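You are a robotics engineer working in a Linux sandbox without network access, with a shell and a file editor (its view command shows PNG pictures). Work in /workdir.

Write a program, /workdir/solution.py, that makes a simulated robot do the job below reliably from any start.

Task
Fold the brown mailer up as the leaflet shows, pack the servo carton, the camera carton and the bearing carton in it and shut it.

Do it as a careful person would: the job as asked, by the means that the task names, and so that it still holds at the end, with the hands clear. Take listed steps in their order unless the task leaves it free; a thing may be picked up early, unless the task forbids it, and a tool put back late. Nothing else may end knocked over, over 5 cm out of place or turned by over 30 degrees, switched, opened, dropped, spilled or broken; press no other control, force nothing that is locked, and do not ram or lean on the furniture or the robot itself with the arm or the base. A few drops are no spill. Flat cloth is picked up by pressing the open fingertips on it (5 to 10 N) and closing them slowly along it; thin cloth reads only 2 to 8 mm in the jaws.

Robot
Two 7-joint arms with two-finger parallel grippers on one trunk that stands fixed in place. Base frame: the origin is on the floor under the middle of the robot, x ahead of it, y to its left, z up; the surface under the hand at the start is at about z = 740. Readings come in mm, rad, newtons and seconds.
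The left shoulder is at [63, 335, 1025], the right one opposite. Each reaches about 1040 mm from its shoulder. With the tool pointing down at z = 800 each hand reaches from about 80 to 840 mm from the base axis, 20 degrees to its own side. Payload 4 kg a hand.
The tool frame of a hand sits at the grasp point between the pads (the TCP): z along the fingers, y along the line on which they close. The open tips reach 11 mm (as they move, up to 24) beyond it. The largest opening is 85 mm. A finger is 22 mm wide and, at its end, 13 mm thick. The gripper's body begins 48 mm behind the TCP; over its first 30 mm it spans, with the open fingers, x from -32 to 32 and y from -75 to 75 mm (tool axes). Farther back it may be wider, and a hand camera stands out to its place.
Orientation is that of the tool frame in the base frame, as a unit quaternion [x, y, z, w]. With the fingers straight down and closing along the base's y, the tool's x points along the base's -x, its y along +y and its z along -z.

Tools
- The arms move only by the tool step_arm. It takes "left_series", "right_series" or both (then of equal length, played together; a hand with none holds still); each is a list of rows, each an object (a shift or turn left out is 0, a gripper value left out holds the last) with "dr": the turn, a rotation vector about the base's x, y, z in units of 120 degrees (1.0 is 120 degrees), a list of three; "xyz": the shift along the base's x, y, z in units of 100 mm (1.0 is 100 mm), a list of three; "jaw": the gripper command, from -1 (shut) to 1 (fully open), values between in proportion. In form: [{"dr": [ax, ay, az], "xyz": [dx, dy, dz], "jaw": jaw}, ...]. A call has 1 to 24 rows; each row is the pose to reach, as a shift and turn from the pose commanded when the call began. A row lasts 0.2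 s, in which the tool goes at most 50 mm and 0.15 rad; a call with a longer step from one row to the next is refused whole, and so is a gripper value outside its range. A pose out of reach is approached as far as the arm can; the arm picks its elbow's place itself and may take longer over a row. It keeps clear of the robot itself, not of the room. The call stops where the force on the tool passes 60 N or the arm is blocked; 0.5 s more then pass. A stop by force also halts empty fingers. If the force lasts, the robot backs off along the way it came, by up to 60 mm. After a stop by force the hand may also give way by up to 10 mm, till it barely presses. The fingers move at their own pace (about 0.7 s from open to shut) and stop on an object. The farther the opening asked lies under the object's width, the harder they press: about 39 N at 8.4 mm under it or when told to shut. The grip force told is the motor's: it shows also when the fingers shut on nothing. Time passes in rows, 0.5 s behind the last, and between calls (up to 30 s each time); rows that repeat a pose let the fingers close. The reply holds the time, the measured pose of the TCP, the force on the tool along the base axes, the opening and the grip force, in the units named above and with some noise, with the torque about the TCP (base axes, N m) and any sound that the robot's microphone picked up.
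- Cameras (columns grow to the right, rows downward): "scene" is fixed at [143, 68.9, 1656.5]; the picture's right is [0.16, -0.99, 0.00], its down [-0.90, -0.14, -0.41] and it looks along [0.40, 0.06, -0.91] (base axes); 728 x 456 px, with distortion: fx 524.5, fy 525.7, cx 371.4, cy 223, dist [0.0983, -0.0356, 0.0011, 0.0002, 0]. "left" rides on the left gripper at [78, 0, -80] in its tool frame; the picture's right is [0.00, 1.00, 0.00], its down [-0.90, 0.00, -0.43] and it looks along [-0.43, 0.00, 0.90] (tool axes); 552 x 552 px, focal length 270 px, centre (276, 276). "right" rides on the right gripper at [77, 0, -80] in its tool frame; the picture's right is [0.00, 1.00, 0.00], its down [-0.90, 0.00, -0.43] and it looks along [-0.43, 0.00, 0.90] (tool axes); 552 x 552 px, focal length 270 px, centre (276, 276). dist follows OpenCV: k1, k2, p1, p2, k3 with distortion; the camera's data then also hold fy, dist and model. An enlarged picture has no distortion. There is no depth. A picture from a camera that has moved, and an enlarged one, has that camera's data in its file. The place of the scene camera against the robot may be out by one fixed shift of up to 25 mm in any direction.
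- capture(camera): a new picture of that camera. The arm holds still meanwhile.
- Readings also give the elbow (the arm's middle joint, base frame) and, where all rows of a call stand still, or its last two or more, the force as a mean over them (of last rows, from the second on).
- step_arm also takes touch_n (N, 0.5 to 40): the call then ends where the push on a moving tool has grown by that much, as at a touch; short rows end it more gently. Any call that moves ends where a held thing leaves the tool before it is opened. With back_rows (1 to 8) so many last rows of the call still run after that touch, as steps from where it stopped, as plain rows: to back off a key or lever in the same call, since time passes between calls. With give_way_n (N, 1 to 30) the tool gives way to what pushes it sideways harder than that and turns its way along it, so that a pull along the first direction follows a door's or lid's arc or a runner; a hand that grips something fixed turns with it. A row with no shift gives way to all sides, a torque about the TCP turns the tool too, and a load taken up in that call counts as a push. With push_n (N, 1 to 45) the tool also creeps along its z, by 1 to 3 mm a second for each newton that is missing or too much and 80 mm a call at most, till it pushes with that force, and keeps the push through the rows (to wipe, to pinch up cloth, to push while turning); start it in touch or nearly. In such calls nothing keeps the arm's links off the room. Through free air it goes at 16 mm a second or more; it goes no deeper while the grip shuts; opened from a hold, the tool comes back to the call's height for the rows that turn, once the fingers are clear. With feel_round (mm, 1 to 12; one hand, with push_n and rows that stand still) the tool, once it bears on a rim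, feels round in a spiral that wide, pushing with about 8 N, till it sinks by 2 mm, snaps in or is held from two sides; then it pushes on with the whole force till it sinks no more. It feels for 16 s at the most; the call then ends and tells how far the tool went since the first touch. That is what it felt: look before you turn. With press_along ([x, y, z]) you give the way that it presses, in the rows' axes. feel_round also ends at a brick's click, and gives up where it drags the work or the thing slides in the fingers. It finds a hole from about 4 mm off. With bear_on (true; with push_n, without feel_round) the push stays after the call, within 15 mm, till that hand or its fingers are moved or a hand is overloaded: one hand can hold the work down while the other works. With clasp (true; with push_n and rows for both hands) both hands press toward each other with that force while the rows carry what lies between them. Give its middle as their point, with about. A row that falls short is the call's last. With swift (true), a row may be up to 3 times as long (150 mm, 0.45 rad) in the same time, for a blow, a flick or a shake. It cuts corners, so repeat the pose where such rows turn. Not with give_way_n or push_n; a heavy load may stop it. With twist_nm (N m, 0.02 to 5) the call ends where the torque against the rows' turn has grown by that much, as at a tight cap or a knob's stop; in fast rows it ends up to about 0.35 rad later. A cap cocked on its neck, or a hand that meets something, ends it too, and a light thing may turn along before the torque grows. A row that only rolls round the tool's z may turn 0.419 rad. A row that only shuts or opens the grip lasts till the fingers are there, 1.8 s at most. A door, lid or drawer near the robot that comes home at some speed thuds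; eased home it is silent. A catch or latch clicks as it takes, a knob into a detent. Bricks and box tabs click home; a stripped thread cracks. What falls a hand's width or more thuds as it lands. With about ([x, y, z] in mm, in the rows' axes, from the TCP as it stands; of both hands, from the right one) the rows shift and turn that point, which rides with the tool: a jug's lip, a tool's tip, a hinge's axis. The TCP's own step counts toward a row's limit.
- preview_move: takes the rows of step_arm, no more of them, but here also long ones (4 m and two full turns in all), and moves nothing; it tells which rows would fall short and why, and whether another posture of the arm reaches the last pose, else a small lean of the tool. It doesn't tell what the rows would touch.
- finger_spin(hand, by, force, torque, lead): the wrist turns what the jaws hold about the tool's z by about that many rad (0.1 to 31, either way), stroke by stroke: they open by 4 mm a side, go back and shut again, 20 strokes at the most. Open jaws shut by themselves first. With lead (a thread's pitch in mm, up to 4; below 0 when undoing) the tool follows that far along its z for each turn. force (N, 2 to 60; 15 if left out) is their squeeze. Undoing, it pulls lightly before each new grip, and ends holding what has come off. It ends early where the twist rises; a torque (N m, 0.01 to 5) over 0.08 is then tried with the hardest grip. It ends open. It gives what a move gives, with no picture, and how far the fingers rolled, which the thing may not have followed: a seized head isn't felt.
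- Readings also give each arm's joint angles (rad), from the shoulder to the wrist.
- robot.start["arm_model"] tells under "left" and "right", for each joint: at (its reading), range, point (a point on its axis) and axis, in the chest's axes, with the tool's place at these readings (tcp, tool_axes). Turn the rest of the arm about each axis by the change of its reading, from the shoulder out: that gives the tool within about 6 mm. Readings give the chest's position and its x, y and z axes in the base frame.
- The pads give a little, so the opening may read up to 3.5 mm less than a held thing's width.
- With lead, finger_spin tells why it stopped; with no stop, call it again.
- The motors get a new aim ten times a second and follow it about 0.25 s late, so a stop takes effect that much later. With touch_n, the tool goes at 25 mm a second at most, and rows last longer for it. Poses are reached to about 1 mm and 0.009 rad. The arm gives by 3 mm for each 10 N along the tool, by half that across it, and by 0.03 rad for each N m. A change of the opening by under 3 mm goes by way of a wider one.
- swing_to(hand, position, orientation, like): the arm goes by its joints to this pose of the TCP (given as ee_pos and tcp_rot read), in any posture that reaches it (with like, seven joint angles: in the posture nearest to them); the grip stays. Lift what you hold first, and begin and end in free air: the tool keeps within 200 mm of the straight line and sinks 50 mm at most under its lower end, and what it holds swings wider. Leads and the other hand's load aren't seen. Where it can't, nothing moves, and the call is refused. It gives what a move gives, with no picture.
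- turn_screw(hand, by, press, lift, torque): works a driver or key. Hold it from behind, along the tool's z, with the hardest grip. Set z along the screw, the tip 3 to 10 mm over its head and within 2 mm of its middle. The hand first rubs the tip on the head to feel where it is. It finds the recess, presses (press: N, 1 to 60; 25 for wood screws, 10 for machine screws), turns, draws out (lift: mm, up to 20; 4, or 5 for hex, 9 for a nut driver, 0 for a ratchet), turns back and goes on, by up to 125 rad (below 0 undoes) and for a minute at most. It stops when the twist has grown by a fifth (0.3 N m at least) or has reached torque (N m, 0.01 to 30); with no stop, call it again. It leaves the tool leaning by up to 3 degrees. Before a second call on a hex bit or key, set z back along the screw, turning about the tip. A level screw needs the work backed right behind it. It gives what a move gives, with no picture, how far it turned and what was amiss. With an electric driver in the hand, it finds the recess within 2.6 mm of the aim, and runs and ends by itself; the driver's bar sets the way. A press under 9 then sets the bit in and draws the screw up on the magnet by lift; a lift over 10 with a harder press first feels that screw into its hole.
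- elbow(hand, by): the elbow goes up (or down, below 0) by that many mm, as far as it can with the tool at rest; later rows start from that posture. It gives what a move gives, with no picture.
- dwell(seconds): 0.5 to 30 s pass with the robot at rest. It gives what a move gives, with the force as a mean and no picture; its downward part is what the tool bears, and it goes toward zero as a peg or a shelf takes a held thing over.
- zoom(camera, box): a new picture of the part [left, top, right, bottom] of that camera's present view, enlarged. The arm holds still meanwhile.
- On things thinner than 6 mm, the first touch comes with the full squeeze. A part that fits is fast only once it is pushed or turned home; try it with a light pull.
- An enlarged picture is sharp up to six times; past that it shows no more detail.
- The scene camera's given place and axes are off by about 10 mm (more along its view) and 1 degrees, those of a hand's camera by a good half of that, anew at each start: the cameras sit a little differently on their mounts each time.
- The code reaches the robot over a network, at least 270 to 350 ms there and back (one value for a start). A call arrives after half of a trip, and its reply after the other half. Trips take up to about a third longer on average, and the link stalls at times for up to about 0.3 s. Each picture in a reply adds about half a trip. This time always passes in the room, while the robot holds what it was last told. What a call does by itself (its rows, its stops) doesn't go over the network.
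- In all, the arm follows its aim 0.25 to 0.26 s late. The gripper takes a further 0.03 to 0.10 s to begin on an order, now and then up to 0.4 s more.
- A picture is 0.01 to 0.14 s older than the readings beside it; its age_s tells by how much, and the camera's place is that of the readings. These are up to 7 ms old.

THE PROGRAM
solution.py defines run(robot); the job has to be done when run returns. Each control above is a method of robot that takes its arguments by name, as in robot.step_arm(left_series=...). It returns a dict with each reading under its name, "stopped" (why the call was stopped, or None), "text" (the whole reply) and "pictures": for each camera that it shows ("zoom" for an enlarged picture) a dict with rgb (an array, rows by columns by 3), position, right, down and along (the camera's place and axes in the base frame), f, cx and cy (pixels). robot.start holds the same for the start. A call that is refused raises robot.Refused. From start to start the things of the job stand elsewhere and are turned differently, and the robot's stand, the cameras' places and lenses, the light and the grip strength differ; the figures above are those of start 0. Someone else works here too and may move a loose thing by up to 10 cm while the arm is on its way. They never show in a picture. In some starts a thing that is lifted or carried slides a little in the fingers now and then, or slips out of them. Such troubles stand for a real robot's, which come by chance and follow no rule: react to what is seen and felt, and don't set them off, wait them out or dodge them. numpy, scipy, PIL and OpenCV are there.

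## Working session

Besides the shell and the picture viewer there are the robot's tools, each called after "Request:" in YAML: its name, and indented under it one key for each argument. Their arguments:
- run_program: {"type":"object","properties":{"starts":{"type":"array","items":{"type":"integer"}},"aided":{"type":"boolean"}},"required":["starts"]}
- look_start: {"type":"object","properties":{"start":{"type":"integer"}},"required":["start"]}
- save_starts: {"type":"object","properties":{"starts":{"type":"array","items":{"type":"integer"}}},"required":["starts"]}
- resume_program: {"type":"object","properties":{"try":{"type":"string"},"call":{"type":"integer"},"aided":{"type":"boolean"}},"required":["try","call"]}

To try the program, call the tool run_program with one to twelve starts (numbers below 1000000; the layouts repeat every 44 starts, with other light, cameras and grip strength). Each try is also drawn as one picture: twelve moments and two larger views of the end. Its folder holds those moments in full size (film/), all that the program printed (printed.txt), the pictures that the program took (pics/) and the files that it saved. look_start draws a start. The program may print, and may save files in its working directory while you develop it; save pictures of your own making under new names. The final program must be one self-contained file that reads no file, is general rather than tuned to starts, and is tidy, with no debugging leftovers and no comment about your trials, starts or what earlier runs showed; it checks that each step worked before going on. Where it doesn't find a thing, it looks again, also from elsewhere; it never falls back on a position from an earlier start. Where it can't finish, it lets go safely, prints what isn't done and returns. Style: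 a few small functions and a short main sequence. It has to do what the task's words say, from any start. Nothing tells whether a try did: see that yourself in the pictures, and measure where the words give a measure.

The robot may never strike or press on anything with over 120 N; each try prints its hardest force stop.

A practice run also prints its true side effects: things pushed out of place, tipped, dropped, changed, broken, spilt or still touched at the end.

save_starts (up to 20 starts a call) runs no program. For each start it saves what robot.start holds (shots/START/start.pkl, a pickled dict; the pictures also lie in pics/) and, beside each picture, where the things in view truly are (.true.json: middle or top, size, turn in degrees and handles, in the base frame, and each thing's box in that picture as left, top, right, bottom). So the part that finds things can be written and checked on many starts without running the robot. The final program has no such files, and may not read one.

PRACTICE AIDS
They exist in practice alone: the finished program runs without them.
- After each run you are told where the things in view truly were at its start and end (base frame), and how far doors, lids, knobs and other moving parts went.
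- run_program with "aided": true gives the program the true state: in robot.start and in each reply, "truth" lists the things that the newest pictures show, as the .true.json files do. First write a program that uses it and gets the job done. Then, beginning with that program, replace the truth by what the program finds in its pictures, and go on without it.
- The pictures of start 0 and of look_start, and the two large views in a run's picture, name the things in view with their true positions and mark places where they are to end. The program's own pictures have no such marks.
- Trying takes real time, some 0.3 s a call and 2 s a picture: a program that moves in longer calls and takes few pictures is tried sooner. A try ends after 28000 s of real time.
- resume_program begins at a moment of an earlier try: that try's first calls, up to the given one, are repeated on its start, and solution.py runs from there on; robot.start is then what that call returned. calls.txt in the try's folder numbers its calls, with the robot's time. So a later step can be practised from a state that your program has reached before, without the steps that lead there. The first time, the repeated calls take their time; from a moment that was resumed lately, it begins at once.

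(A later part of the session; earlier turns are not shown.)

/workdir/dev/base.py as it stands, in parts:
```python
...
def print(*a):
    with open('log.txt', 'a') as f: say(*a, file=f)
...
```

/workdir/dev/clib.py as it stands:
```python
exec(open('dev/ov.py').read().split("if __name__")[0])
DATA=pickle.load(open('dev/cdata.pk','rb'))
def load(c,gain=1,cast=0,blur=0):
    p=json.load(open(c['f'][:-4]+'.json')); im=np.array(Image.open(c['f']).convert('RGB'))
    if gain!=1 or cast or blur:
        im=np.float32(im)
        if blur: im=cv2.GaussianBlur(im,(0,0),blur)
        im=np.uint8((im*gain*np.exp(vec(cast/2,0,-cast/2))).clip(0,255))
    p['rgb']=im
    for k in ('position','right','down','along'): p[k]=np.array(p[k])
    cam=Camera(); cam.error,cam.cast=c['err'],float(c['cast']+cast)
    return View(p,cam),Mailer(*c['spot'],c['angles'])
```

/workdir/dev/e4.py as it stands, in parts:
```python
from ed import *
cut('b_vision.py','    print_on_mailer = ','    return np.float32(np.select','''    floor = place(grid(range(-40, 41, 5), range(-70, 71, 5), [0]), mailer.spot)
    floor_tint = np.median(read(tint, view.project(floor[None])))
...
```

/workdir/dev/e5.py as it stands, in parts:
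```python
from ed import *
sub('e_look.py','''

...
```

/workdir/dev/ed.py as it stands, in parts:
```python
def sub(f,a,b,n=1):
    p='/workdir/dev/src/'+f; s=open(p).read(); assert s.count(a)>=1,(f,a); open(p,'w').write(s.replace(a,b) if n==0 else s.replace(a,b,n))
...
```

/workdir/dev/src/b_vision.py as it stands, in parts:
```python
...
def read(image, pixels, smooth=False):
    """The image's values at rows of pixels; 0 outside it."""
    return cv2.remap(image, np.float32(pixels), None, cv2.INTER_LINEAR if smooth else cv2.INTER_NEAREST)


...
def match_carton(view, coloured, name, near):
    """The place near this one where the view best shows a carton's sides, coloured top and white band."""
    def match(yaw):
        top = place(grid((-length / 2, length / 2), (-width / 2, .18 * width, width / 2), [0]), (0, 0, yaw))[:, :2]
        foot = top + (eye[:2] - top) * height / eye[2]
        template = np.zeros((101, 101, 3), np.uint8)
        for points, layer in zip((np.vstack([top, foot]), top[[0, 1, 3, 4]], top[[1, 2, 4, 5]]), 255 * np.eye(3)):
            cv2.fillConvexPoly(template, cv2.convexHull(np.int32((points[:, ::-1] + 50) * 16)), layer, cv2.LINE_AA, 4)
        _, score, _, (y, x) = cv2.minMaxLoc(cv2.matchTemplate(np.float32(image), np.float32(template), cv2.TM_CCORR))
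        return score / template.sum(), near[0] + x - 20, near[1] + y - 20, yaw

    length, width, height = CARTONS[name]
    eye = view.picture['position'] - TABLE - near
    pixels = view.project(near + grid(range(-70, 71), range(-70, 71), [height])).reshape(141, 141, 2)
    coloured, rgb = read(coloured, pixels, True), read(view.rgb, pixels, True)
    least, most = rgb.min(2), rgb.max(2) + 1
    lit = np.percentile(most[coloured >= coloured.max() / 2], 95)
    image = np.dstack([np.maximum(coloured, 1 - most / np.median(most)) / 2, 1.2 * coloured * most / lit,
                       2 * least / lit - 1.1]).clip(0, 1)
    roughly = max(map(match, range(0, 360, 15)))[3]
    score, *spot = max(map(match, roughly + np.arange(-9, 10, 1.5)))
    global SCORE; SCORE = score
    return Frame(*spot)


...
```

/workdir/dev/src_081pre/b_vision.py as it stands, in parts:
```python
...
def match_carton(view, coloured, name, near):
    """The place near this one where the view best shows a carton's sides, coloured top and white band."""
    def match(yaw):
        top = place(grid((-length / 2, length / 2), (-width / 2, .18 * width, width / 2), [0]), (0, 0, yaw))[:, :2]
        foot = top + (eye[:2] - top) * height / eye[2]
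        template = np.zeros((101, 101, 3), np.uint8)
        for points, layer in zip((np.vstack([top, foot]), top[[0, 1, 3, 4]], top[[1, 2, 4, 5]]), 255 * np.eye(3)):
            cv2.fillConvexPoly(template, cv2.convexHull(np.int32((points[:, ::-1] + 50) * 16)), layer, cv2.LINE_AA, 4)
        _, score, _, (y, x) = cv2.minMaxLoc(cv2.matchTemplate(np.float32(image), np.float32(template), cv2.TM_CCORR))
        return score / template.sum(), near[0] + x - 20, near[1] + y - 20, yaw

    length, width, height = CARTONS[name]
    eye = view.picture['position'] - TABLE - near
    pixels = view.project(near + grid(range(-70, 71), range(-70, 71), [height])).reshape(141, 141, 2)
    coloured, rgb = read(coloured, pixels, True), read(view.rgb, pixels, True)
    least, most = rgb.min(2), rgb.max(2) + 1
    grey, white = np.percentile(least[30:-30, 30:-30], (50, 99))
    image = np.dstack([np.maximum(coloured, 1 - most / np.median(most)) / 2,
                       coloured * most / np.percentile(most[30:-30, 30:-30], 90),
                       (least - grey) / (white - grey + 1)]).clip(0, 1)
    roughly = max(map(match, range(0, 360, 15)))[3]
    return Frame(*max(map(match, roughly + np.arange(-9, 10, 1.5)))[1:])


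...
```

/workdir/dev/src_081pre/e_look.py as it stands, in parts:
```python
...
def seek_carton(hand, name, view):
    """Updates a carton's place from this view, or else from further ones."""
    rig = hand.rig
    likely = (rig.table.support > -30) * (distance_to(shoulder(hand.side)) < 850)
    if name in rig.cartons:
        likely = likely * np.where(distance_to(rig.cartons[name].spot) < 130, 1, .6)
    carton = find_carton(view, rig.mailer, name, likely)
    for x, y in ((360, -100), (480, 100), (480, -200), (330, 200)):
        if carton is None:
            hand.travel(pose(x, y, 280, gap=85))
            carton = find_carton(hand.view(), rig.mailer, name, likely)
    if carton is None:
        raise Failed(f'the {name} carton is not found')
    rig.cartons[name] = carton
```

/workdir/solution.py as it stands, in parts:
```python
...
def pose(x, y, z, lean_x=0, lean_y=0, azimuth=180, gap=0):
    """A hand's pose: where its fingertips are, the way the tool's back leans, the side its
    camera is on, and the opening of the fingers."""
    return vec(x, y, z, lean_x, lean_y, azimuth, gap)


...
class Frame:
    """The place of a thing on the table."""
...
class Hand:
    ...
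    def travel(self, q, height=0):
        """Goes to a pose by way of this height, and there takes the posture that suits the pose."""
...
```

```bash
cd /workdir; export OMP_NUM_THREADS=1 OPENBLAS_NUM_THREADS=1
cat > dev/cg2.py <<'E'
exec(open('dev/ceval.py').read().split("if __name__=='__main__':\n    from")[0])
rs=pickle.load(open('dev/cgate.pk','rb'))
print('true low')
for c,r in sorted([(c,r) for c,r in zip(DATA,rs) if r[1] is not None],key=lambda a:a[1][1])[:26]: print(' ',c['r'],c['n'],c['name'],c['kind'],'%.3f'%r[1],np.round(r[0],1))
print('false high')
for c,r in sorted([(c,r) for c,r in zip(DATA,rs) if r[2] is not None],key=lambda a:-a[1][2][0])[:22]: print(' ',c['r'],c['n'],c['name'],c['kind'],'%.3f'%r[2][0],np.round(r[2][1]),'true',np.round(c['true']),'mailer',np.round(c['spot']))
E
python3 dev/cg2.py; python3 dev/cshow.py new far,near,inside 4.5
```

```text
true low
  077_175 34 camera far 0.204 [-1.  -2.   2.5]
  076_139 125 bearing far 0.259 [-1.  -2.   1.5]
  070_7 122 bearing far 0.266 [ 1. -1.  0.]
  079_58 412 servo far 0.272 [-18.   27.   56.5]
  069_7 78 bearing far 0.282 [1. 0. 1.]
  069_7 125 bearing far 0.286 [ 1. -1.  1.]
  070_27 458 bearing near 0.338 [-2. -2.  1.]
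  077_173 34 bearing far 0.347 [1.  2.  1.5]
  069_5 411 camera inside 0.354 [ 4. -7. 38.]
  069_13 487 bearing near 0.370 [-1.  -3.  -6.5]
  072_1 472 bearing inside 0.373 [ 0. -1. -1.]
  072_1 499 bearing inside 0.387 [ 0. -1. -1.]
  076_135 54 bearing far 0.388 [ 0.   1.  -2.5]
  069_1 402 bearing inside 0.391 [ 1.   0.  -0.5]
  074_1 459 bearing inside 0.392 [  3.  -14.    0.5]
  077_173 103 bearing far 0.392 [0. 0. 0.]
  069_17 436 bearing inside 0.393 [1.  0.  0.5]
  072_1 486 bearing inside 0.398 [ 0. -1. -1.]
  072_14 509 bearing inside 0.403 [ 0.  1. -1.]
  072_14 522 bearing inside 0.403 [ 0.  1. -1.]
  074_14 474 bearing inside 0.408 [  2.  -13.   -0.5]
  069_11 443 bearing near 0.409 [-3.  1. -1.]
  069_1 393 bearing inside 0.412 [0. 0. 0.]
  072_14 496 bearing inside 0.412 [ 0.  1. -1.]
  071_32 432 bearing inside 0.415 [ 0.  1. -2.]
  077_174 465 bearing inside 0.417 [ 0.   3.  -0.5]
false high
  070_20 458 bearing near 0.520 [680.  27. 198.] true [294. -96. 211.] mailer [461. 124.  10.]
  069_9 52 bearing near 0.509 [764.  46. 117.] true [606. -52.  29.] mailer [346. 176. -37.]
  069_9 448 bearing near 0.487 [777.  50. 117.] true [671. -40.  11.] mailer [471. 162.  12.]
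  070_20 517 bearing inside 0.443 [682.  15. 171.] true [441. 164. 182.] mailer [461. 125.  10.]
  069_9 54 bearing near 0.415 [753.  47. 129.] true [606. -52.  29.] mailer [346. 176. -37.]
  070_20 526 bearing inside 0.410 [687.  14. 170.] true [439. 171. 184.] mailer [461. 125.  10.]
  070_20 144 bearing far 0.407 [642. 184. 240.] true [294. -96. 211.] mailer [361. 108.  32.]
  069_3 416 bearing near 0.402 [758. -94. 340.] true [ 656. -165.   37.] mailer [464. 145.  12.]
  072_5 382 servo near 0.390 [485.  52. 192.] true [281.  39. 224.] mailer [494. 195.   8.]
  069_9 450 bearing near 0.384 [766.  40. 112.] true [671. -40.  11.] mailer [471. 162.  12.]
  074_5 387 servo near 0.363 [395.  35.  24.] true [282.  40. 224.] mailer [493. 194.   8.]
  072_3 448 bearing near 0.345 [ 744. -100.   22.] true [ 656. -165.   37.] mailer [466. 149.  14.]
  076_141 454 bearing near 0.329 [761.  44. 117.] true [661. -35.  11.] mailer [468. 145.  13.]
  069_9 40 servo near 0.324 [411.  -5. 236.] true [ 383. -128.  204.] mailer [346. 176. -37.]
  069_5 49 servo near 0.319 [514. 190. 242.] true [442. -26. 213.] mailer [409. 282. -17.]
  070_20 50 bearing far 0.296 [644. 193.  90.] true [298. -78. 167.] mailer [353. 102.  34.]
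  070_20 32 bearing far 0.292 [645. 181.  82.] true [298. -78. 167.] mailer [353. 102.  34.]
  069_3 49 bearing far 0.288 [ 789. -272.  158.] true [ 656. -165.   37.] mailer [442. 124. -10.]
  069_9 127 bearing far 0.278 [766.  31.  38.] true [671. -40.  11.] mailer [349. 174. -35.]
  072_3 92 bearing far 0.275 [ 785. -271.  159.] true [ 656. -165.   37.] mailer [444. 124. -10.]
  072_5 124 servo far 0.262 [344. -33. 300.] true [281.  39. 224.] mailer [416. 280. -16.]
  076_141 456 bearing near 0.261 [755.  43. 117.] true [661. -35.  11.] mailer [468. 145.  13.]
```

View /workdir/dev/s.png

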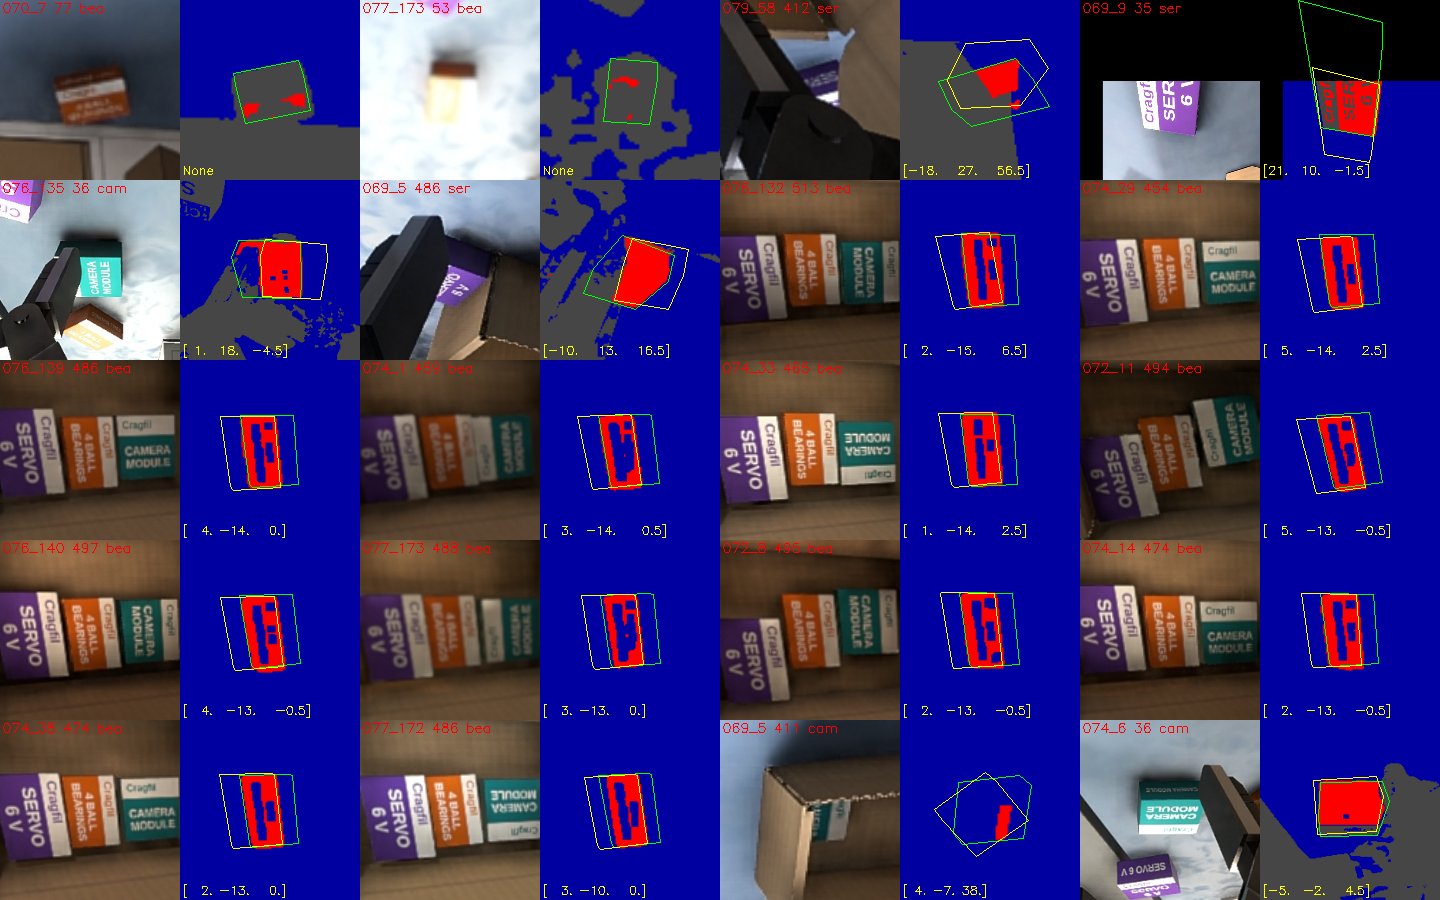

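```bash
cd /workdir; export OMP_NUM_THREADS=1 OPENBLAS_NUM_THREADS=1
python3 - <<'E'
import sys; sys.path.insert(0,'dev')
from ed import *
sub('b_vision.py','''    score, *spot = max(map(match, roughly + np.arange(-9, 10, 1.5)))
    global SCORE; SCORE = score
    return Frame(*spot)
''','''    return Frame(*max(map(match, roughly + np.arange(-9, 10, 1.5)))[1:])
''')
sub('e_look.py','''    for x, y in ((360, -100), (480, 100), (480, -200), (330, 200)):
        if carton is None:
            hand.travel(pose(x, y, 280, gap=85))
''','''    for lookout in ((360, -100, 280), (480, 100, 280), (480, -200, 280), (330, 200, 280),
                    (350, -100, 160), (520, -120, 160)):
        if carton is None:
            hand.travel(pose(*lookout, gap=85), 280)
''')
E
dev/mk final; awk 'length>120' solution.py | wc -l; python3 -m pyflakes solution.py 2>&1 | head; cp solution.py dev/final_081.py
```

```text
1547 lines 03:55
0
python3.13: No module named pyflakes
```

Request:
run_program:
  starts: [565,537,23,173,101,603,608,611,7,460,600,570]

```text
start 565: the program ran to its end; ended at 1343 s after 611 calls; force stops 1, the hardest at 60 N; side effects: none; picture: runs/082_start565/film.png
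truly, at the start (base frame, mm): brown mailer middle [303.0, 188.0, 741.0], turned -106.0 degrees; servo carton middle [375.0, -76.0, 750.0], turned -46.0 degrees; brown mailer inside top [307.0, 187.0, 742.0], turned -106.0 degrees; camera carton middle [503.0, -65.0, 748.0], turned 156.0 degrees; bearing carton middle [659.0, -49.0, 748.0], turned 178.0 degrees; blue plug middle [479.0, -285.0, 745.0], turned -90.0 degrees; brown mailer left lid wing middle [487.0, 239.0, 741.0], turned to 0.0 degrees (shut 90.0, open 0.0); brown mailer left back ear middle [410.0, 268.0, 741.0], turned to 0.0 degrees (shut 90.0, open 0.0); blue plug middle [479.0, -345.0, 745.0], turned -90.0 degrees; brown mailer right lid wing middle [432.0, 47.0, 741.0], turned to 0.0 degrees (shut 90.0, open 0.0); gear cover middle [488.0, 528.0, 756.0], turned -90.0 degrees; brown mailer left inner wall middle [354.0, 364.0, 741.0], turned to -0.0 degrees (shut 90.0, open 0.0); leaflet middle [762.0, 220.0, 873.0], turned -89.0 degrees; blue lead middle [371.0, -315.0, 742.0]; brown mailer left wall top middle [345.0, 333.0, 741.0], turned to -0.0 degrees (shut 90.0, open 0.0); brown mailer left outer wall middle [336.0, 301.0, 741.0], turned to -0.0 degrees (shut 90.0, open 0.0)
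truly, at the end (base frame, mm): brown mailer middle [500.0, 193.0, 741.0], turned -82.0 degrees; pin cap middle [360.0, 518.0, 752.0], turned 90.0 degrees; pin cap middle [295.0, 518.0, 752.0], turned 90.0 degrees; gear cover middle [488.0, 528.0, 756.0], turned -90.0 degrees; gear arm middle [360.0, 595.0, 757.0], turned -90.0 degrees; parts board middle [410.0, 570.0, 747.0], turned -90.0 degrees; claw link middle [295.0, 595.0, 757.0], turned -90.0 degrees; brown mailer left wall top middle [488.0, 277.0, 802.0], turned to 84.8 degrees (shut 90.0, open 0.0); right claw finger middle [482.0, 612.0, 764.0], turned -90.0 degrees; brown mailer left front ear middle [460.0, 273.0, 770.0], turned to 89.5 degrees (shut 90.0, open 0.0); brown mailer right wall top middle [512.0, 110.0, 802.0], turned to 86.2 degrees (shut 90.0, open 0.0); brown mailer left outer wall middle [488.0, 280.0, 772.0], turned to 89.6 degrees (shut 90.0, open 0.0); brown mailer left lid wing middle [492.0, 269.0, 778.0], turned to 92.1 degrees (shut 90.0, open 0.0); brown mailer left inner wall middle [489.0, 274.0, 773.0], turned to 94.5 degrees (shut 90.0, open 0.0); brown mailer right front ear middle [484.0, 106.0, 770.0], turned to 89.5 degrees (shut 90.0, open 0.0); blue plug middle [479.0, -285.0, 745.0], turned -90.0 degrees
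truly, parts that move: brown mailer left lid wing turns from 90 (shut) to 0 (open) degrees: 0 at the start, 0 to 165 on the way, 92.1 at the end; brown mailer left back ear turns from 90 (shut) to 0 (open) degrees: 0 at the start, -1 to 149.7 on the way, 91.1 at the end; brown mailer right lid wing turns from 90 (shut) to 0 (open) degrees: 0 at the start, 0 to 166.3 on the way, 92.2 at the end; brown mailer left inner wall turns from 90 (shut) to 0 (open) degrees: -0 at the start, -0 to 126.3 on the way, 94.5 at the end; brown mailer left wall top turns from 90 (shut) to 0 (open) degrees: -0 at the start, -3 to 88 on the way, 84.8 at the end; brown mailer left outer wall turns from 90 (shut) to 0 (open) degrees: -0 at the start, -0 to 90.6 on the way, 89.6 at the end; brown mailer right inner wall turns from 90 (shut) to 0 (open) degrees: -0 at the start, -0 to 124.2 on the way, 93.1 at the end; brown mailer back wall turns from 90 (shut) to 0 (open) degrees: -0 at the start, -0.1 to 92.4 on the way, 89.4 at the end
The mailer is folded, packed and shut.

start 537: the program ran to its end; ended at 1324 s after 622 calls; force stops 0; side effects: none; picture: runs/082_start537/film.png
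truly, at the start (base frame, mm): brown mailer middle [345.0, 175.0, 741.0], turned -127.0 degrees; servo carton middle [452.0, -59.0, 750.0], turned -147.0 degrees; brown mailer inside top [348.0, 173.0, 742.0], turned -127.0 degrees; camera carton middle [535.0, -112.0, 748.0], turned 174.0 degrees; bearing carton middle [606.0, -52.0, 748.0], turned 28.0 degrees; brown mailer left wall top middle [435.0, 296.0, 741.0], turned to -0.0 degrees (shut 90.0, open 0.0); brown mailer left inner wall middle [454.0, 322.0, 741.0], turned to -0.0 degrees (shut 90.0, open 0.0); brown mailer left outer wall middle [415.0, 269.0, 741.0], turned to -0.0 degrees (shut 90.0, open 0.0); brown mailer left back ear middle [473.0, 213.0, 741.0], turned to 0.0 degrees (shut 90.0, open 0.0); brown mailer left front ear middle [344.0, 308.0, 741.0], turned to -0.0 degrees (shut 90.0, open 0.0); gear cover middle [488.0, 478.0, 756.0], turned -90.0 degrees; brown mailer left lid wing middle [535.0, 158.0, 741.0], turned to 0.0 degrees (shut 90.0, open 0.0); pin cap middle [360.0, 468.0, 752.0], turned 90.0 degrees; brown mailer right lid wing middle [416.0, -2.0, 741.0], turned to 0.0 degrees (shut 90.0, open 0.0); brown mailer back wall middle [411.0, 126.0, 741.0], turned to -0.0 degrees (shut 90.0, open 0.0); brown mailer front wall middle [280.0, 223.0, 741.0], turned to 0.0 degrees (shut 90.0, open 0.0)
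truly, at the end (base frame, mm): pin cap middle [360.0, 468.0, 752.0], turned 90.0 degrees; gear arm middle [360.0, 545.0, 757.0], turned -90.0 degrees; pin cap middle [295.0, 468.0, 752.0], turned 90.0 degrees; claw link middle [295.0, 545.0, 757.0], turned -90.0 degrees; parts board middle [410.0, 520.0, 747.0], turned -90.0 degrees; gear cover middle [488.0, 478.0, 756.0], turned -90.0 degrees; brown mailer right wall top middle [489.0, 63.0, 802.0], turned to 86.2 degrees (shut 90.0, open 0.0); right claw finger middle [482.0, 562.0, 764.0], turned -90.0 degrees; brown mailer right front ear middle [461.0, 56.0, 770.0], turned to 89.4 degrees (shut 90.0, open 0.0); brown mailer right lid wing middle [488.0, 70.0, 777.0], turned to 90.0 degrees (shut 90.0, open 0.0); brown mailer right outer wall middle [490.0, 60.0, 772.0], turned to 89.6 degrees (shut 90.0, open 0.0); brown mailer right inner wall middle [488.0, 66.0, 773.0], turned to 93.1 degrees (shut 90.0, open 0.0); brown mailer left wall top middle [451.0, 227.0, 802.0], turned to 89.6 degrees (shut 90.0, open 0.0); brown mailer lid middle [470.0, 145.0, 800.0], turned to 91.0 degrees (shut 90.0, open 0.0); brown mailer front wall middle [420.0, 133.0, 771.0], turned to 89.2 degrees (shut 90.0, open 0.0); brown mailer tuck flap middle [422.0, 134.0, 771.0], turned to 88.6 degrees (shut 90.0, open 0.0)
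truly, parts that move: brown mailer left wall top turns from 90 (shut) to 0 (open) degrees: -0 at the start, -3.4 to 90.5 on the way, 89.6 at the end; brown mailer left inner wall turns from 90 (shut) to 0 (open) degrees: -0 at the start, -0 to 127.2 on the way, 89.7 at the end; brown mailer left outer wall turns from 90 (shut) to 0 (open) degrees: -0 at the start, -0.1 to 90.5 on the way, 89.5 at the end; brown mailer left back ear turns from 90 (shut) to 0 (open) degrees: 0 at the start, -1.1 to 145.7 on the way, 90.2 at the end; brown mailer left front ear turns from 90 (shut) to 0 (open) degrees: -0 at the start, -10.1 to 149.3 on the way, 89.4 at the end; brown mailer left lid wing turns from 90 (shut) to 0 (open) degrees: 0 at the start, 0 to 162 on the way, 89.8 at the end; brown mailer right lid wing turns from 90 (shut) to 0 (open) degrees: 0 at the start, 0 to 163.4 on the way, 90 at the end; brown mailer back wall turns from 90 (shut) to 0 (open) degrees: -0 at the start, -0.1 to 92.4 on the way, 91.2 at the end
The mailer is folded, packed and shut.

start 23: the program ran to its end; ended at 1371 s after 646 calls; force stops 0; side effects: none; picture: runs/082_start23/film.png
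truly, at the start (base frame, mm): brown mailer middle [438.0, 60.0, 741.0], turned -85.0 degrees; servo carton middle [554.0, -95.0, 750.0], turned 123.0 degrees; brown mailer inside top [442.0, 61.0, 742.0], turned -85.0 degrees; camera carton middle [341.0, -119.0, 748.0], turned 94.0 degrees; bearing carton middle [658.0, -139.0, 748.0], turned -28.0 degrees; blue plug middle [528.0, -385.0, 745.0], turned -90.0 degrees; blue plug middle [528.0, -445.0, 745.0], turned -90.0 degrees; brown mailer right inner wall middle [453.0, -122.0, 741.0], turned to -0.0 degrees (shut 90.0, open 0.0); blue lead middle [421.0, -415.0, 742.0]; brown mailer right wall top middle [450.0, -90.0, 741.0], turned to -0.0 degrees (shut 90.0, open 0.0); brown mailer right back ear middle [526.0, -39.0, 741.0], turned to 0.0 degrees (shut 90.0, open 0.0); brown mailer left outer wall middle [428.0, 178.0, 741.0], turned to -0.0 degrees (shut 90.0, open 0.0); brown mailer left wall top middle [426.0, 211.0, 741.0], turned to -0.0 degrees (shut 90.0, open 0.0); brown mailer left inner wall middle [423.0, 243.0, 741.0], turned to -0.0 degrees (shut 90.0, open 0.0); brown mailer right outer wall middle [447.0, -57.0, 741.0], turned to -0.0 degrees (shut 90.0, open 0.0); brown mailer right lid wing middle [607.0, -26.0, 741.0], turned to 0.0 degrees (shut 90.0, open 0.0)
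truly, at the end (base frame, mm): brown mailer middle [472.0, 139.0, 741.0], turned -78.0 degrees; claw link middle [345.0, 495.0, 757.0], turned -90.0 degrees; gear arm middle [410.0, 495.0, 757.0], turned -90.0 degrees; pin cap middle [345.0, 418.0, 752.0], turned 90.0 degrees; pin cap middle [410.0, 418.0, 752.0], turned 90.0 degrees; parts board middle [460.0, 470.0, 747.0], turned -90.0 degrees; brown mailer right wall top middle [490.0, 57.0, 802.0], turned to 85.8 degrees (shut 90.0, open 0.0); brown mailer right front ear middle [461.0, 51.0, 770.0], turned to 89.4 degrees (shut 90.0, open 0.0); right claw finger middle [532.0, 512.0, 764.0], turned -90.0 degrees; gear cover middle [538.0, 428.0, 756.0], turned -90.0 degrees; brown mailer right outer wall middle [490.0, 54.0, 772.0], turned to 89.6 degrees (shut 90.0, open 0.0); brown mailer right lid wing middle [488.0, 65.0, 777.0], turned to 93.5 degrees (shut 90.0, open 0.0); brown mailer right inner wall middle [489.0, 60.0, 773.0], turned to 93.5 degrees (shut 90.0, open 0.0); brown mailer left wall top middle [454.0, 222.0, 802.0], turned to 88.4 degrees (shut 90.0, open 0.0); brown mailer lid middle [472.0, 139.0, 800.0], turned to 91.0 degrees (shut 90.0, open 0.0); brown mailer front wall middle [421.0, 129.0, 771.0], turned to 89.2 degrees (shut 90.0, open 0.0)
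truly, parts that move: brown mailer right inner wall turns from 90 (shut) to 0 (open) degrees: -0 at the start, -0 to 126.8 on the way, 93.5 at the end; brown mailer right wall top turns from 90 (shut) to 0 (open) degrees: -0 at the start, -3.1 to 91.2 on the way, 85.8 at the end; brown mailer right back ear turns from 90 (shut) to 0 (open) degrees: 0 at the start, -7.8 to 149.6 on the way, 89.5 at the end; brown mailer left outer wall turns from 90 (shut) to 0 (open) degrees: -0 at the start, -0.1 to 90.5 on the way, 89.5 at the end; brown mailer left wall top turns from 90 (shut) to 0 (open) degrees: -0 at the start, -3.5 to 89.3 on the way, 88.4 at the end; brown mailer left inner wall turns from 90 (shut) to 0 (open) degrees: -0 at the start, -0 to 128.2 on the way, 91 at the end; brown mailer right outer wall turns from 90 (shut) to 0 (open) degrees: -0 at the start, -4.2 to 90.6 on the way, 89.6 at the end; brown mailer right lid wing turns from 90 (shut) to 0 (open) degrees: 0 at the start, 0 to 164.4 on the way, 93.5 at the end
put_in: the servo carton is not in the fingers
The mailer is folded, packed and shut.

start 173: the program ran to its end; ended at 1317 s after 619 calls; force stops 0; side effects: none; picture: runs/082_start173/film.png
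truly, at the start (base frame, mm): brown mailer middle [518.0, 130.0, 741.0], turned -77.0 degrees; servo carton middle [605.0, -131.0, 750.0], turned 56.0 degrees; brown mailer inside top [522.0, 131.0, 742.0], turned -77.0 degrees; camera carton middle [410.0, -104.0, 748.0], turned 172.0 degrees; bearing carton middle [728.0, -119.0, 748.0], turned -6.0 degrees; brown mailer left back ear middle [571.0, 253.0, 741.0], turned to 0.0 degrees (shut 90.0, open 0.0); brown mailer left lid wing middle [653.0, 265.0, 741.0], turned to 0.0 degrees (shut 90.0, open 0.0); brown mailer left outer wall middle [491.0, 245.0, 741.0], turned to -0.0 degrees (shut 90.0, open 0.0); brown mailer left wall top middle [483.0, 277.0, 741.0], turned to -0.0 degrees (shut 90.0, open 0.0); brown mailer left inner wall middle [476.0, 308.0, 741.0], turned to -0.0 degrees (shut 90.0, open 0.0); brown mailer back wall middle [597.0, 149.0, 741.0], turned to -0.0 degrees (shut 90.0, open 0.0); pin cap middle [510.0, 418.0, 752.0], turned 90.0 degrees; gear cover middle [638.0, 428.0, 756.0], turned -90.0 degrees; brown mailer lid middle [675.0, 168.0, 741.0], turned to -0.0 degrees (shut 90.0, open 0.0); brown mailer left front ear middle [416.0, 216.0, 741.0], turned to -0.0 degrees (shut 90.0, open 0.0); pin cap middle [445.0, 418.0, 752.0], turned 90.0 degrees
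truly, at the end (base frame, mm): brown mailer middle [476.0, 140.0, 741.0], turned -79.0 degrees; claw link middle [445.0, 495.0, 757.0], turned -90.0 degrees; pin cap middle [445.0, 418.0, 752.0], turned 90.0 degrees; brown mailer right wall top middle [492.0, 57.0, 802.0], turned to 85.1 degrees (shut 90.0, open 0.0); gear arm middle [510.0, 495.0, 757.0], turned -90.0 degrees; pin cap middle [510.0, 418.0, 752.0], turned 90.0 degrees; brown mailer right front ear middle [464.0, 52.0, 770.0], turned to 89.4 degrees (shut 90.0, open 0.0); brown mailer right outer wall middle [493.0, 55.0, 772.0], turned to 89.6 degrees (shut 90.0, open 0.0); brown mailer right lid wing middle [491.0, 66.0, 778.0], turned to 92.6 degrees (shut 90.0, open 0.0); brown mailer right inner wall middle [492.0, 61.0, 773.0], turned to 94.2 degrees (shut 90.0, open 0.0); parts board middle [560.0, 470.0, 747.0], turned -90.0 degrees; brown mailer left wall top middle [459.0, 223.0, 802.0], turned to 83.4 degrees (shut 90.0, open 0.0); brown mailer lid middle [476.0, 140.0, 800.0], turned to 90.9 degrees (shut 90.0, open 0.0); brown mailer front wall middle [425.0, 130.0, 771.0], turned to 89.3 degrees (shut 90.0, open 0.0); brown mailer tuck flap middle [427.0, 131.0, 771.0], turned to 88.7 degrees (shut 90.0, open 0.0); brown mailer left outer wall middle [458.0, 226.0, 772.0], turned to 89.6 degrees (shut 90.0, open 0.0)
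truly, parts that move: brown mailer left back ear turns from 90 (shut) to 0 (open) degrees: 0 at the start, -1 to 146.9 on the way, 90.2 at the end; brown mailer left lid wing turns from 90 (shut) to 0 (open) degrees: 0 at the start, 0 to 164.5 on the way, 91.5 at the end; brown mailer left outer wall turns from 90 (shut) to 0 (open) degrees: -0 at the start, -0 to 90.6 on the way, 89.6 at the end; brown mailer left wall top turns from 90 (shut) to 0 (open) degrees: -0 at the start, -3.2 to 87.3 on the way, 83.4 at the end; brown mailer left inner wall turns from 90 (shut) to 0 (open) degrees: -0 at the start, -0 to 127.1 on the way, 95.9 at the end; brown mailer back wall turns from 90 (shut) to 0 (open) degrees: -0 at the start, -0.1 to 92.4 on the way, 91.1 at the end; brown mailer lid turns from 90 (shut) to 0 (open) degrees: -0 at the start, -1 to 91.2 on the way, 90.9 at the end; brown mailer left front ear turns from 90 (shut) to 0 (open) degrees: -0 at the start, -12 to 151.6 on the way, 89.4 at the end
The mailer is folded, packed and shut.

start 101: the program ran to its end; ended at 1261 s after 580 calls; force stops 0; side effects: none; picture: runs/082_start101/film.png
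truly, at the start (base frame, mm): brown mailer middle [377.0, 102.0, 741.0], turned -96.0 degrees; servo carton middle [315.0, -152.0, 750.0], turned -42.0 degrees; brown mailer inside top [381.0, 102.0, 742.0], turned -96.0 degrees; camera carton middle [420.0, -191.0, 748.0], turned 140.0 degrees; bearing carton middle [536.0, -194.0, 748.0], turned 143.0 degrees; brown mailer left back ear middle [467.0, 200.0, 741.0], turned to 0.0 degrees (shut 90.0, open 0.0); brown mailer left lid wing middle [548.0, 185.0, 741.0], turned to 0.0 degrees (shut 90.0, open 0.0); brown mailer left outer wall middle [389.0, 219.0, 741.0], turned to -0.0 degrees (shut 90.0, open 0.0); brown mailer back wall middle [458.0, 94.0, 741.0], turned to -0.0 degrees (shut 90.0, open 0.0); brown mailer left wall top middle [392.0, 252.0, 741.0], turned to -0.0 degrees (shut 90.0, open 0.0); brown mailer lid middle [538.0, 86.0, 741.0], turned to -0.0 degrees (shut 90.0, open 0.0); blue plug middle [529.0, -385.0, 745.0], turned -90.0 degrees; brown mailer left inner wall middle [395.0, 284.0, 741.0], turned to -0.0 degrees (shut 90.0, open 0.0); brown mailer tuck flap middle [614.0, 78.0, 741.0], turned to -0.0 degrees (shut 90.0, open 0.0); blue lead middle [421.0, -415.0, 742.0]; blue plug middle [529.0, -445.0, 745.0], turned -90.0 degrees
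truly, at the end (base frame, mm): brown mailer middle [468.0, 142.0, 741.0], turned -79.0 degrees; claw link middle [345.0, 495.0, 757.0], turned -90.0 degrees; gear arm middle [410.0, 495.0, 757.0], turned -90.0 degrees; pin cap middle [345.0, 418.0, 752.0], turned 90.0 degrees; pin cap middle [410.0, 418.0, 752.0], turned 90.0 degrees; brown mailer right wall top middle [485.0, 59.0, 802.0], turned to 85.8 degrees (shut 90.0, open 0.0); parts board middle [460.0, 470.0, 747.0], turned -90.0 degrees; brown mailer right front ear middle [457.0, 54.0, 769.0], turned to 89.5 degrees (shut 90.0, open 0.0); right claw finger middle [532.0, 512.0, 764.0], turned -90.0 degrees; brown mailer right outer wall middle [485.0, 56.0, 772.0], turned to 89.6 degrees (shut 90.0, open 0.0); brown mailer right lid wing middle [486.0, 67.0, 777.0], turned to 89.7 degrees (shut 90.0, open 0.0); brown mailer right inner wall middle [484.0, 62.0, 773.0], turned to 93.5 degrees (shut 90.0, open 0.0); gear cover middle [538.0, 428.0, 756.0], turned -90.0 degrees; brown mailer left wall top middle [452.0, 225.0, 802.0], turned to 84.5 degrees (shut 90.0, open 0.0); brown mailer lid middle [470.0, 142.0, 800.0], turned to 92.9 degrees (shut 90.0, open 0.0); brown mailer front wall middle [419.0, 132.0, 771.0], turned to 91.2 degrees (shut 90.0, open 0.0)
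truly, parts that move: brown mailer left back ear turns from 90 (shut) to 0 (open) degrees: 0 at the start, -0.9 to 147.4 on the way, 91.1 at the end; brown mailer left lid wing turns from 90 (shut) to 0 (open) degrees: 0 at the start, 0 to 162.1 on the way, 90.2 at the end; brown mailer left outer wall turns from 90 (shut) to 0 (open) degrees: -0 at the start, -0.1 to 90.5 on the way, 89.6 at the end; brown mailer back wall turns from 90 (shut) to 0 (open) degrees: -0 at the start, -0.1 to 92.4 on the way, 89.3 at the end; brown mailer left wall top turns from 90 (shut) to 0 (open) degrees: -0 at the start, -3.2 to 87.9 on the way, 84.5 at the end; brown mailer lid turns from 90 (shut) to 0 (open) degrees: -0 at the start, -0.1 to 93 on the way, 92.9 at the end; brown mailer left inner wall turns from 90 (shut) to 0 (open) degrees: -0 at the start, -0 to 126.2 on the way, 94.8 at the end; brown mailer tuck flap turns from 90 (shut) to 0 (open) degrees: -0 at the start, -35.7 to 116.6 on the way, 86.5 at the end
The mailer is folded, packed and shut.

start 603: the program ran to its end; ended at 1330 s after 593 calls; force stops 0; side effects: none; picture: runs/082_start603/film.png
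truly, at the start (base frame, mm): brown mailer middle [417.0, 10.0, 741.0], turned -106.0 degrees; servo carton middle [465.0, -177.0, 750.0], turned -66.0 degrees; brown mailer inside top [421.0, 9.0, 742.0], turned -106.0 degrees; camera carton middle [726.0, -155.0, 748.0], turned -38.0 degrees; bearing carton middle [595.0, -205.0, 748.0], turned -157.0 degrees; brown mailer left outer wall middle [450.0, 123.0, 741.0], turned to -0.0 degrees (shut 90.0, open 0.0); brown mailer left wall top middle [459.0, 155.0, 741.0], turned to -0.0 degrees (shut 90.0, open 0.0); brown mailer left back ear middle [523.0, 90.0, 741.0], turned to 0.0 degrees (shut 90.0, open 0.0); brown mailer left front ear middle [370.0, 134.0, 741.0], turned to -0.0 degrees (shut 90.0, open 0.0); brown mailer left inner wall middle [468.0, 186.0, 741.0], turned to -0.0 degrees (shut 90.0, open 0.0); brown mailer back wall middle [496.0, -13.0, 741.0], turned to -0.0 degrees (shut 90.0, open 0.0); brown mailer front wall middle [339.0, 32.0, 741.0], turned to 0.0 degrees (shut 90.0, open 0.0); brown mailer left lid wing middle [600.0, 61.0, 741.0], turned to 0.0 degrees (shut 90.0, open 0.0); brown mailer lid middle [572.0, -35.0, 741.0], turned to -0.0 degrees (shut 90.0, open 0.0); blue lead middle [471.0, -415.0, 742.0]; brown mailer right outer wall middle [385.0, -103.0, 741.0], turned to -0.0 degrees (shut 90.0, open 0.0)
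truly, at the end (base frame, mm): brown mailer middle [469.0, 140.0, 741.0], turned -78.0 degrees; brown mailer right wall top middle [486.0, 57.0, 802.0], turned to 85.0 degrees (shut 90.0, open 0.0); brown mailer right front ear middle [458.0, 52.0, 769.0], turned to 89.5 degrees (shut 90.0, open 0.0); parts board middle [510.0, 470.0, 747.0], turned -90.0 degrees; brown mailer right outer wall middle [487.0, 55.0, 772.0], turned to 89.6 degrees (shut 90.0, open 0.0); brown mailer right lid wing middle [486.0, 66.0, 779.0], turned to 92.5 degrees (shut 90.0, open 0.0); brown mailer right inner wall middle [485.0, 61.0, 773.0], turned to 94.3 degrees (shut 90.0, open 0.0); brown mailer left wall top middle [451.0, 223.0, 802.0], turned to 87.1 degrees (shut 90.0, open 0.0); brown mailer lid middle [471.0, 141.0, 801.0], turned to 91.8 degrees (shut 90.0, open 0.0); brown mailer tuck flap middle [422.0, 130.0, 773.0], turned to 87.8 degrees (shut 90.0, open 0.0); brown mailer front wall middle [419.0, 130.0, 771.0], turned to 91.2 degrees (shut 90.0, open 0.0); gear cover middle [588.0, 428.0, 756.0], turned -90.0 degrees; brown mailer left outer wall middle [451.0, 226.0, 772.0], turned to 89.5 degrees (shut 90.0, open 0.0); brown mailer left front ear middle [424.0, 217.0, 769.0], turned to 89.5 degrees (shut 90.0, open 0.0); brown mailer left lid wing middle [455.0, 215.0, 779.0], turned to 92.2 degrees (shut 90.0, open 0.0); brown mailer left inner wall middle [452.0, 220.0, 773.0], turned to 92.2 degrees (shut 90.0, open 0.0)
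truly, parts that move: brown mailer left outer wall turns from 90 (shut) to 0 (open) degrees: -0 at the start, -0 to 90.5 on the way, 89.5 at the end; brown mailer left wall top turns from 90 (shut) to 0 (open) degrees: -0 at the start, -3.3 to 87.8 on the way, 87.1 at the end; brown mailer left back ear turns from 90 (shut) to 0 (open) degrees: 0 at the start, -1 to 145.7 on the way, 89.4 at the end; brown mailer left front ear turns from 90 (shut) to 0 (open) degrees: -0 at the start, -9.4 to 143.1 on the way, 89.5 at the end; brown mailer left inner wall turns from 90 (shut) to 0 (open) degrees: -0 at the start, -0 to 125 on the way, 92.2 at the end; brown mailer back wall turns from 90 (shut) to 0 (open) degrees: -0 at the start, -0 to 92.4 on the way, 89.2 at the end; brown mailer front wall turns from 90 (shut) to 0 (open) degrees: 0 at the start, 0 to 142.9 on the way, 91.2 at the end; brown mailer left lid wing turns from 90 (shut) to 0 (open) degrees: 0 at the start, 0 to 165.9 on the way, 92.2 at the end
The mailer is folded, packed and shut.

start 608: the program ran to its end; ended at 1302 s after 617 calls; force stops 0; side effects: none; picture: runs/082_start608/film.png
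truly, at the start (base frame, mm): brown mailer middle [418.0, 80.0, 741.0], turned -80.0 degrees; servo carton middle [605.0, -170.0, 750.0], turned -171.0 degrees; brown mailer inside top [422.0, 81.0, 742.0], turned -80.0 degrees; camera carton middle [412.0, -178.0, 748.0], turned -88.0 degrees; bearing carton middle [588.0, -89.0, 748.0], turned -40.0 degrees; brown mailer left back ear middle [477.0, 199.0, 741.0], turned to 0.0 degrees (shut 90.0, open 0.0); brown mailer left lid wing middle [560.0, 207.0, 741.0], turned to 0.0 degrees (shut 90.0, open 0.0); brown mailer back wall middle [498.0, 95.0, 741.0], turned to -0.0 degrees (shut 90.0, open 0.0); brown mailer lid middle [577.0, 109.0, 741.0], turned to -0.0 degrees (shut 90.0, open 0.0); brown mailer right inner wall middle [451.0, -100.0, 741.0], turned to -0.0 degrees (shut 90.0, open 0.0); blue plug middle [578.0, -385.0, 745.0], turned -90.0 degrees; brown mailer left outer wall middle [397.0, 196.0, 741.0], turned to -0.0 degrees (shut 90.0, open 0.0); blue lead middle [471.0, -415.0, 742.0]; brown mailer left wall top middle [391.0, 228.0, 741.0], turned to -0.0 degrees (shut 90.0, open 0.0); brown mailer right wall top middle [445.0, -68.0, 741.0], turned to -0.0 degrees (shut 90.0, open 0.0); brown mailer tuck flap middle [652.0, 123.0, 741.0], turned to -0.0 degrees (shut 90.0, open 0.0)
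truly, at the end (base frame, mm): brown mailer middle [468.0, 143.0, 741.0], turned -79.0 degrees; claw link middle [395.0, 495.0, 757.0], turned -90.0 degrees; pin cap middle [395.0, 418.0, 752.0], turned 90.0 degrees; gear arm middle [460.0, 495.0, 757.0], turned -90.0 degrees; pin cap middle [460.0, 418.0, 752.0], turned 90.0 degrees; brown mailer right wall top middle [485.0, 60.0, 802.0], turned to 83.0 degrees (shut 90.0, open 0.0); parts board middle [510.0, 470.0, 747.0], turned -90.0 degrees; brown mailer right lid wing middle [484.0, 68.0, 778.0], turned to 89.8 degrees (shut 90.0, open 0.0); brown mailer right outer wall middle [486.0, 58.0, 772.0], turned to 89.6 degrees (shut 90.0, open 0.0); brown mailer right inner wall middle [484.0, 64.0, 773.0], turned to 96.2 degrees (shut 90.0, open 0.0); brown mailer left wall top middle [452.0, 226.0, 802.0], turned to 84.3 degrees (shut 90.0, open 0.0); right claw finger middle [582.0, 512.0, 764.0], turned -90.0 degrees; brown mailer lid middle [469.0, 143.0, 800.0], turned to 91.3 degrees (shut 90.0, open 0.0); brown mailer front wall middle [418.0, 133.0, 771.0], turned to 89.6 degrees (shut 90.0, open 0.0); brown mailer tuck flap middle [420.0, 134.0, 771.0], turned to 88.2 degrees (shut 90.0, open 0.0); gear cover middle [588.0, 428.0, 756.0], turned -90.0 degrees
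truly, parts that move: brown mailer left back ear turns from 90 (shut) to 0 (open) degrees: 0 at the start, -1 to 147.9 on the way, 90.1 at the end; brown mailer left lid wing turns from 90 (shut) to 0 (open) degrees: 0 at the start, 0 to 164 on the way, 91.2 at the end; brown mailer back wall turns from 90 (shut) to 0 (open) degrees: -0 at the start, -0.1 to 91.3 on the way, 90.8 at the end; brown mailer lid turns from 90 (shut) to 0 (open) degrees: -0 at the start, -0.7 to 91.4 on the way, 91.3 at the end; brown mailer right inner wall turns from 90 (shut) to 0 (open) degrees: -0 at the start, -0 to 128.2 on the way, 96.2 at the end; brown mailer left outer wall turns from 90 (shut) to 0 (open) degrees: -0 at the start, -0.1 to 90.6 on the way, 89.6 at the end; brown mailer left wall top turns from 90 (shut) to 0 (open) degrees: -0 at the start, -3.2 to 87.2 on the way, 84.3 at the end; brown mailer right wall top turns from 90 (shut) to 0 (open) degrees: -0 at the start, -2.9 to 89.9 on the way, 83 at the end
slide_aside: the mailer has been moved
The mailer is folded, packed and shut.

start 611: the program ran to its end; ended at 1321 s after 594 calls; force stops 0; side effects: none; picture: runs/082_start611/film.png
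truly, at the start (base frame, mm): brown mailer middle [408.0, 141.0, 741.0], turned -153.0 degrees; servo carton middle [351.0, -115.0, 750.0], turned 115.0 degrees; brown mailer inside top [409.0, 137.0, 742.0], turned -153.0 degrees; camera carton middle [620.0, -114.0, 748.0], turned 79.0 degrees; bearing carton middle [502.0, -204.0, 748.0], turned 131.0 degrees; brown mailer left outer wall middle [512.0, 194.0, 741.0], turned to -0.0 degrees (shut 90.0, open 0.0); brown mailer left back ear middle [539.0, 118.0, 741.0], turned to 0.0 degrees (shut 90.0, open 0.0); brown mailer left wall top middle [542.0, 209.0, 741.0], turned to -0.0 degrees (shut 90.0, open 0.0); brown mailer left inner wall middle [570.0, 224.0, 741.0], turned to -0.0 degrees (shut 90.0, open 0.0); brown mailer left front ear middle [466.0, 260.0, 741.0], turned to -0.0 degrees (shut 90.0, open 0.0); brown mailer back wall middle [445.0, 68.0, 741.0], turned to -0.0 degrees (shut 90.0, open 0.0); blue plug middle [529.0, -335.0, 745.0], turned -90.0 degrees; brown mailer left lid wing middle [570.0, 42.0, 741.0], turned to 0.0 degrees (shut 90.0, open 0.0); brown mailer tuck flap middle [516.0, -71.0, 741.0], turned to -0.0 degrees (shut 90.0, open 0.0); brown mailer front wall middle [371.0, 213.0, 741.0], turned to 0.0 degrees (shut 90.0, open 0.0); brown mailer lid middle [481.0, -3.0, 741.0], turned to -0.0 degrees (shut 90.0, open 0.0)
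truly, at the end (base frame, mm): brown mailer middle [474.0, 151.0, 741.0], turned -78.0 degrees; pin cap middle [345.0, 468.0, 752.0], turned 90.0 degrees; pin cap middle [410.0, 468.0, 752.0], turned 90.0 degrees; claw link middle [345.0, 545.0, 757.0], turned -90.0 degrees; gear arm middle [410.0, 545.0, 757.0], turned -90.0 degrees; parts board middle [460.0, 520.0, 747.0], turned -90.0 degrees; brown mailer right wall top middle [492.0, 68.0, 802.0], turned to 90.2 degrees (shut 90.0, open 0.0); brown mailer right front ear middle [463.0, 62.0, 770.0], turned to 89.4 degrees (shut 90.0, open 0.0); gear cover middle [538.0, 478.0, 756.0], turned -90.0 degrees; right claw finger middle [532.0, 562.0, 764.0], turned -90.0 degrees; brown mailer right lid wing middle [491.0, 75.0, 778.0], turned to 89.6 degrees (shut 90.0, open 0.0); brown mailer right outer wall middle [493.0, 65.0, 772.0], turned to 89.5 degrees (shut 90.0, open 0.0); brown mailer right inner wall middle [491.0, 71.0, 772.0], turned to 89.1 degrees (shut 90.0, open 0.0); brown mailer left wall top middle [457.0, 233.0, 802.0], turned to 86.9 degrees (shut 90.0, open 0.0); brown mailer lid middle [474.0, 151.0, 801.0], turned to 90.2 degrees (shut 90.0, open 0.0); brown mailer tuck flap middle [426.0, 141.0, 772.0], turned to 89.4 degrees (shut 90.0, open 0.0)
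truly, parts that move: brown mailer left outer wall turns from 90 (shut) to 0 (open) degrees: -0 at the start, -0.1 to 90.5 on the way, 89.6 at the end; brown mailer left back ear turns from 90 (shut) to 0 (open) degrees: 0 at the start, -1 to 145.1 on the way, 91 at the end; brown mailer left wall top turns from 90 (shut) to 0 (open) degrees: -0 at the start, -3.2 to 87.6 on the way, 86.9 at the end; brown mailer left inner wall turns from 90 (shut) to 0 (open) degrees: -0 at the start, -0 to 126.8 on the way, 92.4 at the end; brown mailer left front ear turns from 90 (shut) to 0 (open) degrees: -0 at the start, -10.6 to 151.9 on the way, 89.4 at the end; brown mailer back wall turns from 90 (shut) to 0 (open) degrees: -0 at the start, -0.1 to 92.4 on the way, 91.1 at the end; brown mailer left lid wing turns from 90 (shut) to 0 (open) degrees: 0 at the start, 0 to 161 on the way, 89 at the end; brown mailer tuck flap turns from 90 (shut) to 0 (open) degrees: -0 at the start, -36 to 114.1 on the way, 89.4 at the end
The mailer is folded, packed and shut.

start 7: the program ran to its end; ended at 1313 s after 623 calls; force stops 0; side effects: none; picture: runs/082_start7/film.png
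truly, at the start (base frame, mm): brown mailer middle [385.0, 180.0, 741.0], turned -62.0 degrees; servo carton middle [485.0, -115.0, 750.0], turned 28.0 degrees; brown mailer inside top [389.0, 182.0, 742.0], turned -62.0 degrees; camera carton middle [582.0, -48.0, 748.0], turned 101.0 degrees; bearing carton middle [587.0, 45.0, 748.0], turned 113.0 degrees; brown mailer left lid wing middle [483.0, 343.0, 741.0], turned to 0.0 degrees (shut 90.0, open 0.0); brown mailer lid middle [529.0, 255.0, 741.0], turned to -0.0 degrees (shut 90.0, open 0.0); brown mailer left back ear middle [407.0, 311.0, 741.0], turned to 0.0 degrees (shut 90.0, open 0.0); brown mailer tuck flap middle [596.0, 291.0, 741.0], turned to -0.0 degrees (shut 90.0, open 0.0); brown mailer back wall middle [458.0, 218.0, 741.0], turned to -0.0 degrees (shut 90.0, open 0.0); gear cover middle [538.0, 478.0, 756.0], turned -90.0 degrees; pin cap middle [410.0, 468.0, 752.0], turned 90.0 degrees; brown mailer left outer wall middle [331.0, 284.0, 741.0], turned to -0.0 degrees (shut 90.0, open 0.0); brown mailer right lid wing middle [575.0, 167.0, 741.0], turned to 0.0 degrees (shut 90.0, open 0.0); brown mailer left wall top middle [315.0, 313.0, 741.0], turned to -0.0 degrees (shut 90.0, open 0.0); blue plug middle [528.0, -335.0, 745.0], turned -90.0 degrees
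truly, at the end (base frame, mm): brown mailer middle [470.0, 144.0, 741.0], turned -79.0 degrees; pin cap middle [345.0, 468.0, 752.0], turned 90.0 degrees; pin cap middle [410.0, 468.0, 752.0], turned 90.0 degrees; claw link middle [345.0, 545.0, 757.0], turned -90.0 degrees; gear arm middle [410.0, 545.0, 757.0], turned -90.0 degrees; brown mailer right wall top middle [487.0, 61.0, 802.0], turned to 84.1 degrees (shut 90.0, open 0.0); parts board middle [460.0, 520.0, 747.0], turned -90.0 degrees; brown mailer right front ear middle [459.0, 56.0, 770.0], turned to 89.5 degrees (shut 90.0, open 0.0); gear cover middle [538.0, 478.0, 756.0], turned -90.0 degrees; brown mailer right outer wall middle [488.0, 58.0, 772.0], turned to 89.6 degrees (shut 90.0, open 0.0); brown mailer right lid wing middle [488.0, 69.0, 778.0], turned to 91.6 degrees (shut 90.0, open 0.0); brown mailer right inner wall middle [487.0, 64.0, 773.0], turned to 95.2 degrees (shut 90.0, open 0.0); right claw finger middle [532.0, 562.0, 764.0], turned -90.0 degrees; brown mailer left wall top middle [454.0, 227.0, 802.0], turned to 85.2 degrees (shut 90.0, open 0.0); brown mailer lid middle [472.0, 144.0, 800.0], turned to 92.3 degrees (shut 90.0, open 0.0); brown mailer front wall middle [421.0, 134.0, 771.0], turned to 90.8 degrees (shut 90.0, open 0.0)
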